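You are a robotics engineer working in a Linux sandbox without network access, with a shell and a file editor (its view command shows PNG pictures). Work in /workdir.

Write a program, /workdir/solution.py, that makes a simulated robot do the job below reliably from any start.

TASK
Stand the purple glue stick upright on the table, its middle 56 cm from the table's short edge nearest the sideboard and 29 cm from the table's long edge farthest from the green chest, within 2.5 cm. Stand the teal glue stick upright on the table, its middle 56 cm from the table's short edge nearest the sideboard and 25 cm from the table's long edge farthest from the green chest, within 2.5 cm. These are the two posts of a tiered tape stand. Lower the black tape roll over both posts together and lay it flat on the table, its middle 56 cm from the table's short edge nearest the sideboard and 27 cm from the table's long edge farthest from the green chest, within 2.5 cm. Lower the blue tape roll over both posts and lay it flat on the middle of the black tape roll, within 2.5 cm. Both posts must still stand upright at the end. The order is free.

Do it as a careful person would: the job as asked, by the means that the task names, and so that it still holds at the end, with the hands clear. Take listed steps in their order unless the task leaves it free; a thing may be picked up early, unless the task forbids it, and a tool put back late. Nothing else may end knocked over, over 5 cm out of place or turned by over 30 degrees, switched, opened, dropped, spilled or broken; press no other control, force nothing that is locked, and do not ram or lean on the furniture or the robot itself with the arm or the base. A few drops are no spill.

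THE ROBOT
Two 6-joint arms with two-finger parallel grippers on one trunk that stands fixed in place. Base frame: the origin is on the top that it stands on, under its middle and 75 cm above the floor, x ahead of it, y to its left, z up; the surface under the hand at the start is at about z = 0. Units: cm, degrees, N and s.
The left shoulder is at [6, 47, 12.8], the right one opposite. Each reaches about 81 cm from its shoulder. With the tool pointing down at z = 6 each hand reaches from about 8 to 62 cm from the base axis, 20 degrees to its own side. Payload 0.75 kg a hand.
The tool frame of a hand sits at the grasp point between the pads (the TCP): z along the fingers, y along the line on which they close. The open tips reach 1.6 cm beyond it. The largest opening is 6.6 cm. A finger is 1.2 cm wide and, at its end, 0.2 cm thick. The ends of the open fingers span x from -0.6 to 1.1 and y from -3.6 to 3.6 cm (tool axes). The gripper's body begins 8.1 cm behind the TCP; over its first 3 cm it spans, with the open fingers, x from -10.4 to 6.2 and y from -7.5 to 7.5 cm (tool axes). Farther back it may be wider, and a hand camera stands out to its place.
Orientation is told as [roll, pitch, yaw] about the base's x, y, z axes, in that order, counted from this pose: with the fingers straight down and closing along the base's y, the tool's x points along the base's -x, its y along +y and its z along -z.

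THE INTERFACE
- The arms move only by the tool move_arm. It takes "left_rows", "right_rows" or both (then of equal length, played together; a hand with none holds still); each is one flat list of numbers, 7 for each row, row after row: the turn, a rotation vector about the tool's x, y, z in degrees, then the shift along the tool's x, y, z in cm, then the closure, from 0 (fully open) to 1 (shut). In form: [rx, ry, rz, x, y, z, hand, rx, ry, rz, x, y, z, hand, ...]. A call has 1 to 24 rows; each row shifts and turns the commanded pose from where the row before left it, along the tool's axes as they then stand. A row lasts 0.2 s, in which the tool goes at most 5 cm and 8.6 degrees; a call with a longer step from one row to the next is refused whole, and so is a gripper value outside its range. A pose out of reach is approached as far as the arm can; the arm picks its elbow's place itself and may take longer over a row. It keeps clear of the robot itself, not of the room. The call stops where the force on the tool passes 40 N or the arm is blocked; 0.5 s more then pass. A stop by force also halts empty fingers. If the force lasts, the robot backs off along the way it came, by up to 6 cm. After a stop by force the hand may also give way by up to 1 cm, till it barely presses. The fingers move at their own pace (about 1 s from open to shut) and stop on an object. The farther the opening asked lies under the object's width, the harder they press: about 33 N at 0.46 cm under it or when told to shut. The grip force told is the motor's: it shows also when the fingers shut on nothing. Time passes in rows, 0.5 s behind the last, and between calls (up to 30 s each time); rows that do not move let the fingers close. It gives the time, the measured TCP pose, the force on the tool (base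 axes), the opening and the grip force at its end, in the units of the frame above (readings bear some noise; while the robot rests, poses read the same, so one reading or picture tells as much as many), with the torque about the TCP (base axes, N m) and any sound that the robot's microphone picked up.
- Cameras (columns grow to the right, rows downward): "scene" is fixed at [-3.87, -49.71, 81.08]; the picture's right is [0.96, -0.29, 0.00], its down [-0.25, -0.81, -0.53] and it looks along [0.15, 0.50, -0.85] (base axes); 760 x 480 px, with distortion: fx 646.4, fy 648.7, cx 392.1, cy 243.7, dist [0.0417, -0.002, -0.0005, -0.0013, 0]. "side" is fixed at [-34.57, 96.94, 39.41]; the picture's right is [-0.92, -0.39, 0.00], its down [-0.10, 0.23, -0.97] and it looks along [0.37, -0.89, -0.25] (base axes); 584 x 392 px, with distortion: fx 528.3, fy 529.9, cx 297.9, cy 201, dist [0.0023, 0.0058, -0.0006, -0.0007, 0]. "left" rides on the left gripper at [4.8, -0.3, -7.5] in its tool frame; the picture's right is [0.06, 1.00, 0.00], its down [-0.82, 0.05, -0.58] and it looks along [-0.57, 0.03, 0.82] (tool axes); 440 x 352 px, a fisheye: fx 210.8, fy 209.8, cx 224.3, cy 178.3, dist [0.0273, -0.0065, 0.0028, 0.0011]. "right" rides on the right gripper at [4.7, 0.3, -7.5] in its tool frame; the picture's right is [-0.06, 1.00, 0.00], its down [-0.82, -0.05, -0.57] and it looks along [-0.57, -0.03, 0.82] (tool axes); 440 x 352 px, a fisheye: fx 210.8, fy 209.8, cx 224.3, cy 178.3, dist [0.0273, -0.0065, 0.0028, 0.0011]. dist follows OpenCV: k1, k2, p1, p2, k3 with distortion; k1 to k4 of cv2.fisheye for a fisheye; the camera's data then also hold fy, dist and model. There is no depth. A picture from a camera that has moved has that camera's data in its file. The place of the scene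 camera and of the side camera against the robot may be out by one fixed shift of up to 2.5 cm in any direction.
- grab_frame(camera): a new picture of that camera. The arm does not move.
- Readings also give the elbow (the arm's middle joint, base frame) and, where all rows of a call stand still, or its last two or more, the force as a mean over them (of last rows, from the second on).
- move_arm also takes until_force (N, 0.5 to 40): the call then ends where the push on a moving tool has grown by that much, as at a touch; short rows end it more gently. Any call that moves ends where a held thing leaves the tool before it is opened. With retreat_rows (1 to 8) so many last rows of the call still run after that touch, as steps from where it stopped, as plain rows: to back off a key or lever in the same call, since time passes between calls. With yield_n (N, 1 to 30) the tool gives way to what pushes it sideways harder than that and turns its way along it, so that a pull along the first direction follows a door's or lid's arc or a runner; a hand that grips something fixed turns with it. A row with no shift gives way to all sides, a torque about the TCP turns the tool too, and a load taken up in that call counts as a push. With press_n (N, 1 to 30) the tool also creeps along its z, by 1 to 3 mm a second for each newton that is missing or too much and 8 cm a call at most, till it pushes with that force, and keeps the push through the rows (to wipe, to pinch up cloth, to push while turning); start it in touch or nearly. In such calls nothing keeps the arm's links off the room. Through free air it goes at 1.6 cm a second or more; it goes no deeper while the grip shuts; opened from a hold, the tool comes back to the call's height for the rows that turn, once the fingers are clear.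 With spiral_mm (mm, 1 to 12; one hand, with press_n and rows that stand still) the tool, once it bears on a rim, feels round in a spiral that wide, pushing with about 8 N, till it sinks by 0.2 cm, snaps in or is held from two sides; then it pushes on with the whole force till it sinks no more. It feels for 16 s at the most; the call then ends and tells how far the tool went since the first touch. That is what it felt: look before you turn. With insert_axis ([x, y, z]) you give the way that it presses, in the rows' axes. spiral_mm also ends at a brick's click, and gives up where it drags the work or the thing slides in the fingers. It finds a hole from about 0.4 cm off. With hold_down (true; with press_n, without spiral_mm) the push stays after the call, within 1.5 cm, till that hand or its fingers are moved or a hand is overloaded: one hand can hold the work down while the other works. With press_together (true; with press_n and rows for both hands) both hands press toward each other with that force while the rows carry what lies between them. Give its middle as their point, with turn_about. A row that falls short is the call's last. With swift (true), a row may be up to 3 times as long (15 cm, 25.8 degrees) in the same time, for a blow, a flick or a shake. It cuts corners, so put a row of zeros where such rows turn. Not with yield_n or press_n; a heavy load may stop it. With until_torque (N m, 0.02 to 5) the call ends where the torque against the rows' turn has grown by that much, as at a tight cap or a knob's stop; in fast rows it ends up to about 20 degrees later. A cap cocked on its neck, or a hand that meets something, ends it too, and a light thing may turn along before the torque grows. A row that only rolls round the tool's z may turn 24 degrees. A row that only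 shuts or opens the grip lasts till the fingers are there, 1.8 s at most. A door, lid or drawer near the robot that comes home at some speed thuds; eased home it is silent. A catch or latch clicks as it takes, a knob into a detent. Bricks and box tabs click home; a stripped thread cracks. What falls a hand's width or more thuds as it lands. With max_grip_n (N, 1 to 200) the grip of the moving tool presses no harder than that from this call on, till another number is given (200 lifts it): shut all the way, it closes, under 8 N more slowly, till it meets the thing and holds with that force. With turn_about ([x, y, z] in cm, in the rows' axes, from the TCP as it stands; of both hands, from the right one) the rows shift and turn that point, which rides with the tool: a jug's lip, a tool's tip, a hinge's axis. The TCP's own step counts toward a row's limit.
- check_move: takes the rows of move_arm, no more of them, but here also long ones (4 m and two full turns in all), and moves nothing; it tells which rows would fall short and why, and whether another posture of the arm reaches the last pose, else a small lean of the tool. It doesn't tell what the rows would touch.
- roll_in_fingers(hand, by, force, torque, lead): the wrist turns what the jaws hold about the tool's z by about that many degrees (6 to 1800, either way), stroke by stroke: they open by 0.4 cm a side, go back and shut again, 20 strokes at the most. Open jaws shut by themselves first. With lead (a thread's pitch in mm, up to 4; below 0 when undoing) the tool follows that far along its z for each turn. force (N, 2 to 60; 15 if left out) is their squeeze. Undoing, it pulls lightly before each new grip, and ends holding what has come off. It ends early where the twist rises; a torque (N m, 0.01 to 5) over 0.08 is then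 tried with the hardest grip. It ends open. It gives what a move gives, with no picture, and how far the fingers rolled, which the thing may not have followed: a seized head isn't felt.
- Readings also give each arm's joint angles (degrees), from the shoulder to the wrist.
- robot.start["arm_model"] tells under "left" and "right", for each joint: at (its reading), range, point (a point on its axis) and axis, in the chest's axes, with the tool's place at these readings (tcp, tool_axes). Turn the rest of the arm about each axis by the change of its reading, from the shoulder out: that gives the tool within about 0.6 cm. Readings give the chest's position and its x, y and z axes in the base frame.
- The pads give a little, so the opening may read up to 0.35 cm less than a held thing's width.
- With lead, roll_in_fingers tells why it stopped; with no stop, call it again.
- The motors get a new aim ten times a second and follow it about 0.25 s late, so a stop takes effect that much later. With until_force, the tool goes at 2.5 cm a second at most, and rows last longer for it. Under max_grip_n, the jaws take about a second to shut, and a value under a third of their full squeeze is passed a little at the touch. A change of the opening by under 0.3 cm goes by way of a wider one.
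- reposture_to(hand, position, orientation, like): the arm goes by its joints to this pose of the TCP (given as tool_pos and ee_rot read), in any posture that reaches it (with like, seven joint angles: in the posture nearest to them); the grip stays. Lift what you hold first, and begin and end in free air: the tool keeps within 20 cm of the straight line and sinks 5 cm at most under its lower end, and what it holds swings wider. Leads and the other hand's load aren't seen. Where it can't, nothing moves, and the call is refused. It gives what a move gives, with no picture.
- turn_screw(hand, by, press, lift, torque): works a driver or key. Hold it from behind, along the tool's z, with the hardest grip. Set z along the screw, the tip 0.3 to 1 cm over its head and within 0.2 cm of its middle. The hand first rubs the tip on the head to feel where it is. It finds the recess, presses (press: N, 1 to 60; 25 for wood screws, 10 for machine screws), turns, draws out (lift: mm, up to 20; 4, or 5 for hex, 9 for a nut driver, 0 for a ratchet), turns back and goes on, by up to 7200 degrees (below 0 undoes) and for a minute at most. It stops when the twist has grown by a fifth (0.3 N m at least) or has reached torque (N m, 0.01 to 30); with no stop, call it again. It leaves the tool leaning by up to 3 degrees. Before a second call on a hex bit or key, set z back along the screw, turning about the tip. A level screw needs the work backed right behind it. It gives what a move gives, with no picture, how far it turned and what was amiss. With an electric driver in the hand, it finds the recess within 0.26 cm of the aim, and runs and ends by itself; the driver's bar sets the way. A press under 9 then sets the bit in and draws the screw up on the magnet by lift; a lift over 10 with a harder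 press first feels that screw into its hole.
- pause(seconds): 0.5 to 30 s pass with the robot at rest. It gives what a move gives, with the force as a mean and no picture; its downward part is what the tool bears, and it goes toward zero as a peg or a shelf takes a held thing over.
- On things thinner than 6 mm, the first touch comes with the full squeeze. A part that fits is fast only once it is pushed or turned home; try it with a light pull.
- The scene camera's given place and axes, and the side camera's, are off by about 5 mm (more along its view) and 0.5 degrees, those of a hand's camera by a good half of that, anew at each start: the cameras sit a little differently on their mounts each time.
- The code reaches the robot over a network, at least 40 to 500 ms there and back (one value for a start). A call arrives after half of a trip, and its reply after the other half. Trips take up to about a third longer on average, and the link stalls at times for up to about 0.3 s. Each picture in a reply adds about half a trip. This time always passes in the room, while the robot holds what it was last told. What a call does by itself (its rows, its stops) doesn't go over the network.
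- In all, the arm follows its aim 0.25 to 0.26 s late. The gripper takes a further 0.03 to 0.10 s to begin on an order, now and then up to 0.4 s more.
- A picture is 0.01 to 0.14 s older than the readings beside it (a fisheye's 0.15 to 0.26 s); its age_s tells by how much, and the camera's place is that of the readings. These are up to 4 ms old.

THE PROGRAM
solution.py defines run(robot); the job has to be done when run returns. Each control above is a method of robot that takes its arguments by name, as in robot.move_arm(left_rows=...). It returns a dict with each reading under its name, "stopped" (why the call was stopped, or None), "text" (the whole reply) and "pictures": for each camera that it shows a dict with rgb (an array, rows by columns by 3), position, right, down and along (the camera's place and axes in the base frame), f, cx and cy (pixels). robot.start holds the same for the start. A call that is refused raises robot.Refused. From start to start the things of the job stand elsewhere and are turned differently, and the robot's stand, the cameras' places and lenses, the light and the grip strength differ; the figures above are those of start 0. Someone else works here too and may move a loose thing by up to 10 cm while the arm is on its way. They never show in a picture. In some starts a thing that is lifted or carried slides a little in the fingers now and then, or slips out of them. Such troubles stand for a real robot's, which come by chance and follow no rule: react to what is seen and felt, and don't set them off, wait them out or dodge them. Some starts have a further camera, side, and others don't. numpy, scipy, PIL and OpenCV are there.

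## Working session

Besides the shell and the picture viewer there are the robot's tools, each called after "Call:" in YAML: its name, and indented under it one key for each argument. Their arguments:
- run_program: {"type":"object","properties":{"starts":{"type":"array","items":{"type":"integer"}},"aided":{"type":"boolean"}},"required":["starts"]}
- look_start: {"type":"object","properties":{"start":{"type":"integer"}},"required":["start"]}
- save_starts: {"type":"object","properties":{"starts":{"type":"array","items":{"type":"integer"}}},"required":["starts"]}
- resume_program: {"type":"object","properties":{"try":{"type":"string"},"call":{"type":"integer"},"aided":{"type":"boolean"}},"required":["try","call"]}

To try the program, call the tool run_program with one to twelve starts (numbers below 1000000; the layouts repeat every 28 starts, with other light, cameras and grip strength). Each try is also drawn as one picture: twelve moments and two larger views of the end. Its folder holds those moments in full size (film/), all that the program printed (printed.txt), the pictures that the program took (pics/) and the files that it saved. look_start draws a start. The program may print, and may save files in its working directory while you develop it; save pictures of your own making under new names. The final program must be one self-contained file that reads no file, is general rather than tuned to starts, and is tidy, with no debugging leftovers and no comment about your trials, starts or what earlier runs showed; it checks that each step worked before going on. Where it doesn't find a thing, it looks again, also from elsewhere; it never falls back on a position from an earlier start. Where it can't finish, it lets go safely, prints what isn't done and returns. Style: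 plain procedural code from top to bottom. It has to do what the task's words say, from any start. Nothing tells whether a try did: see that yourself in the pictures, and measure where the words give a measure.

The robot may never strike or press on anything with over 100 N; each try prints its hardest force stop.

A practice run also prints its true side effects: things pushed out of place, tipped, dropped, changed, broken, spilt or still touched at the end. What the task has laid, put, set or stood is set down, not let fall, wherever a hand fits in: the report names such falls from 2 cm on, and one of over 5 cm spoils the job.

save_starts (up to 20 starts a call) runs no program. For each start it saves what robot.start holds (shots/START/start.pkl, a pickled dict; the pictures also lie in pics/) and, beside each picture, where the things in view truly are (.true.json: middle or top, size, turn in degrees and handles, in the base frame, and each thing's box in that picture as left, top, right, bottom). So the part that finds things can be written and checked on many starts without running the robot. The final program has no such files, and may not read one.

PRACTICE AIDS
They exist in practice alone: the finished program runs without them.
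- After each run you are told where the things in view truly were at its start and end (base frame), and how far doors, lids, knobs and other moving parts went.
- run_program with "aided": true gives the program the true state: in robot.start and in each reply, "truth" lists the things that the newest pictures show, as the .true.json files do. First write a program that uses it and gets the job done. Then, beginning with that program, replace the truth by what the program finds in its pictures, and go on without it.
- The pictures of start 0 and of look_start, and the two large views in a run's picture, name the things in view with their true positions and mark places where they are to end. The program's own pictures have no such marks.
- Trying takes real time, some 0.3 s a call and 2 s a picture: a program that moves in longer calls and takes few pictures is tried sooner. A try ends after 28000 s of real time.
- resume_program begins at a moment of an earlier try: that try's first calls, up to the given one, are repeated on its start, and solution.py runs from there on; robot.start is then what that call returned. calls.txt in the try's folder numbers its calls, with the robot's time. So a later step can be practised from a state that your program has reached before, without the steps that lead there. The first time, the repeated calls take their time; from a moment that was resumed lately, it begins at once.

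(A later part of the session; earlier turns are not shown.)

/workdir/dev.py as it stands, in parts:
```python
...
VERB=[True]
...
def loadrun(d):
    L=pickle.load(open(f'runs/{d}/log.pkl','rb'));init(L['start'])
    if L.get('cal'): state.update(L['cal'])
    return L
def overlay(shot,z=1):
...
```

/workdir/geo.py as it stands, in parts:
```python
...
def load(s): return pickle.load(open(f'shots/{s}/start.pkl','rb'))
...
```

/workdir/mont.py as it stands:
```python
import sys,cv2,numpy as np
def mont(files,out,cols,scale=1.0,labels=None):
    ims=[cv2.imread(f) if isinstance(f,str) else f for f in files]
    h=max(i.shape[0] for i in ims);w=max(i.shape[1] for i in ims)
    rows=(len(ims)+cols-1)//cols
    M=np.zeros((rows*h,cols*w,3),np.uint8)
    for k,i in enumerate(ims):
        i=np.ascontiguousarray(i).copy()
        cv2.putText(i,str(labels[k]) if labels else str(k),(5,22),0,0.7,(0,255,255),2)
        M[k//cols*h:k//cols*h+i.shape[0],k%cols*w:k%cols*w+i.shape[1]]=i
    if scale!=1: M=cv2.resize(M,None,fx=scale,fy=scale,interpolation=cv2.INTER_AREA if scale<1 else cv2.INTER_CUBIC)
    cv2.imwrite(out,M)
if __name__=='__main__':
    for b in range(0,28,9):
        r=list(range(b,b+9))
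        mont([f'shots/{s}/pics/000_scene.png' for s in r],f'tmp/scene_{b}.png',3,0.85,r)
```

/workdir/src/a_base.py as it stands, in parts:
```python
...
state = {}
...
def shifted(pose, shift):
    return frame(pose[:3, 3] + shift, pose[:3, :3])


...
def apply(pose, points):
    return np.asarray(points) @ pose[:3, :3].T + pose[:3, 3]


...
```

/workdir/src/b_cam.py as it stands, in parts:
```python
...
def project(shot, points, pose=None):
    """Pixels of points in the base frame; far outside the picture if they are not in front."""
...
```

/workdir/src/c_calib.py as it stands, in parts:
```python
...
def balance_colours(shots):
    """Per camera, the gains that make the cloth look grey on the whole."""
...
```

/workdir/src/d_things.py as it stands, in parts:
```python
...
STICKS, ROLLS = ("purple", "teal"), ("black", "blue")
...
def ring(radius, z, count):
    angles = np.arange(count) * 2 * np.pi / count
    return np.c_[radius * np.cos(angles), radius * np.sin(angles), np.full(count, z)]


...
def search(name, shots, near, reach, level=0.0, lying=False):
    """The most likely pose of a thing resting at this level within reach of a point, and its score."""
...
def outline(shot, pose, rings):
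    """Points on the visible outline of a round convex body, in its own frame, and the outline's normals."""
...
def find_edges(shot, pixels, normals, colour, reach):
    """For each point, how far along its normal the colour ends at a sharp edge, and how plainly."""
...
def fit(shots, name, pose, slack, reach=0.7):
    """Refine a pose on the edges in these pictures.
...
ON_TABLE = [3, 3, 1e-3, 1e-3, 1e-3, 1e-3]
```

View /workdir/tmp/a.png

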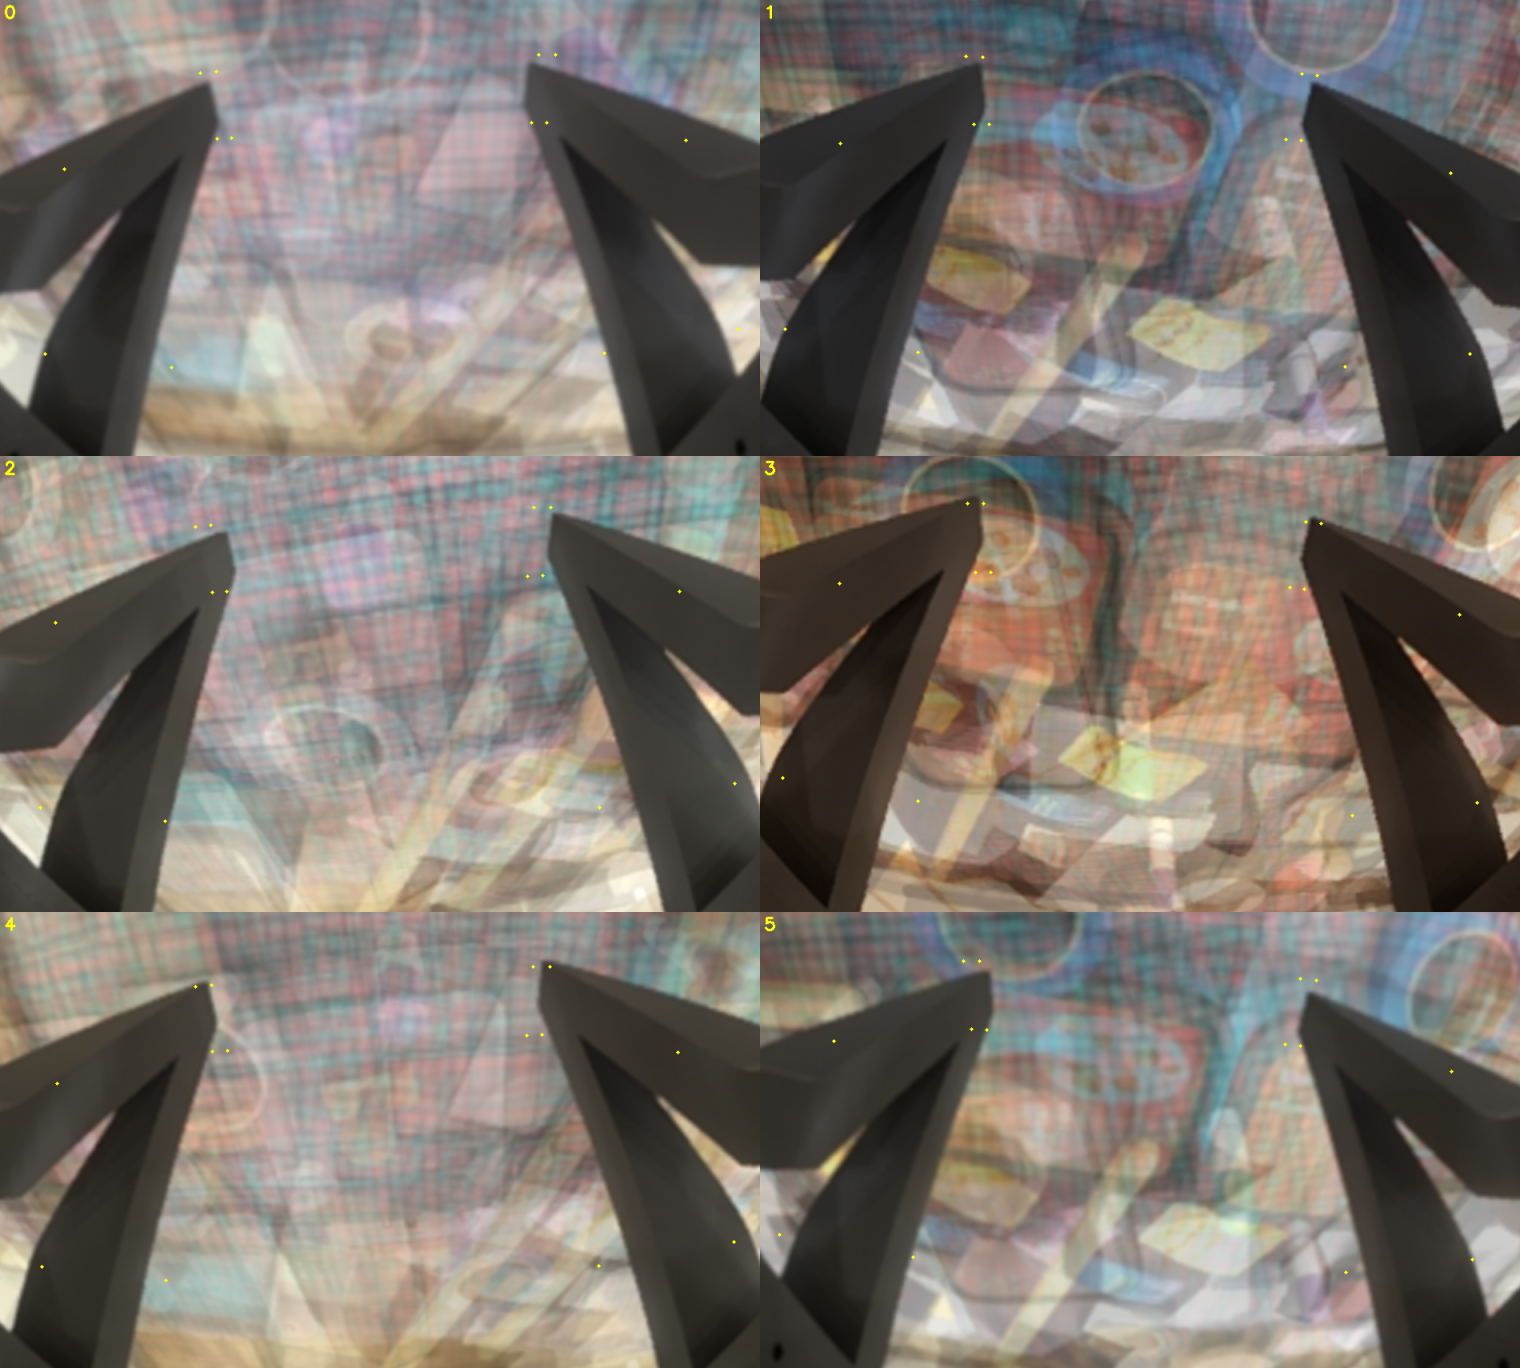

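```bash
cd /workdir && sed -i 's/i=i.copy()/i=np.ascontiguousarray(i).copy()/' mont.py && cat > t8.py <<'E'
import dev
from dev import *
VERB[0]=False
cases=[]
for d in('007_start0','007_start3'):
    L=loadrun(d);K=L['keep']
    for n,idx in(('teal',[11,12,13]),('purple',[23,24,25])):
        cases.append((dict(state),n,[K[i] for i in idx]+K[1:6]+K[9:11],K[idx[0]]['fits'][0][1]))
for s in (1,9,14,16,32):
    st,K=pickle.load(open(f'tmp/cal{s}.pkl','rb'));state.update(st);balance_colours([K[0]]+K[2:])
    for n in STICKS: cases.append((dict(state),n,K[2:7]+K[10:],search(n,K[2:],[15,-3],42)[0]))
V=dict(R=1.25,begin=5.8,top=9.7,round=0.5,body=1.2,foot=1.2,z0=0.0)
def cont(shot,name,pose):
    v=V;cap=[(v['R'],v['begin']),(v['R'],v['top']-v['round']),(v['R']-0.3*v['round'],v['top']-0.3*v['round']),(v['R']-v['round'],v['top'])]
    points,normals=outline(shot,pose,[(v['foot'],v['z0']),(v['body'],1.5)]+cap)
    body=points[:,2]<v['begin']-0.3
    return [(*outline(shot,pose,cap),name),(points[body],normals[body],'white')]
dev.contours=cont
for it in range(3):
    obs=[];Q=[]
    for k,(st,n,S,P) in enumerate(cases):
        state.update(st);F,q=fit(S,n,P,ON_TABLE);Q.append(q);cases[k]=(st,n,S,F)
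        for s in S:
            for part,(pts,nr,c) in enumerate(cont(s,n,F)):
                if not len(pts): continue
                px=project(s,apply(F,pts));o,g,cl=find_edges(s,px,nr,c,4);ok=cl&(g>0.4)
                if ok.sum()>3: obs.append((k,s,part,(px+o[:,None]*nr)[ok]))
    print(V,np.round(Q,2))
    keys=list(V)
    def res(x):
        V.update(zip(keys,x[:7]));out=[]
        for k,s,part,e in obs:
            F=shifted(cases[k][3],np.r_[x[7+2*k:9+2*k],0]);v=V
            cap=[(v['R'],v['begin']),(v['R'],v['top']-v['round']),(v['R']-0.3*v['round'],v['top']-0.3*v['round']),(v['R']-v['round'],v['top'])]
            rings=cap if part==0 else [(v['foot'],v['z0']),(v['body'],1.5)]+cap
            h=cv2.convexHull(project(s,apply(F,np.concatenate([ring(r,z,48) for r,z in rings]))).astype(np.float32))
            out+=[cv2.pointPolygonTest(h,(float(a),float(b)),True) for a,b in e]
        return np.array(out)
    def jac(x):
        r0=res(x);J=np.zeros((len(r0),len(x)));own=np.concatenate([[k]*len(e) for k,_,_,e in obs])
        for i in range(7): d=np.zeros(len(x));d[i]=0.02;J[:,i]=(res(x+d)-r0)/0.02
        for a in (0,1):
            d=np.zeros(len(x));d[7+a::2]=0.02;J[np.arange(len(r0)),7+2*own+a]=(res(x+d)-r0)/0.02
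        return J
    r=least_squares(res,np.r_[[V[k] for k in keys],np.zeros(2*len(cases))],jac,loss='cauchy',f_scale=0.7,max_nfev=6)
    V.update(zip(keys,[round(float(a),2) for a in r.x[:7]]))
print(V)
ims=[]
for k in (0,1,3):
  st,n,S,F=cases[k];state.update(st)
  for s in (S[2],S[3],S[5],S[9]):
    s=dict(s);s['fits']=[(n,F)];u,v=(project(s,apply(F,[0,0,5]))*4).astype(int)
    ims.append(cv2.copyMakeBorder(overlay(s,4),200,200,200,200,0)[max(v,0):max(v,0)+400,max(u,0):max(u,0)+400])
mont([i for i in ims if i.size],'tmp/b.png',4,0.8)
E
time python3 t8.py
```

```text
{'R': 1.25, 'begin': 5.8, 'top': 9.7, 'round': 0.5, 'body': 1.2, 'foot': 1.2, 'z0': 0.0} [0.7  0.68 0.72 0.7  0.69 0.67 0.74 0.66 0.75 0.71 0.74 0.76 0.66 0.62]
{'R': 1.2, 'begin': 6.09, 'top': 9.62, 'round': 0.08, 'body': 1.27, 'foot': 1.28, 'z0': 0.23} [0.78 0.76 0.8  0.81 0.74 0.76 0.81 0.79 0.86 0.81 0.87 0.79 0.75 0.74]
{'R': 1.21, 'begin': 6.09, 'top': 9.62, 'round': 0.08, 'body': 1.3, 'foot': 1.27, 'z0': 0.19} [0.79 0.75 0.82 0.82 0.76 0.76 0.78 0.79 0.85 0.83 0.88 0.79 0.76 0.76]
{'R': 1.21, 'begin': 6.09, 'top': 9.6, 'round': 0.06, 'body': 1.3, 'foot': 1.26, 'z0': 0.18}
real	0m34.515s
user	0m34.474s
sys	0m1.177s
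```

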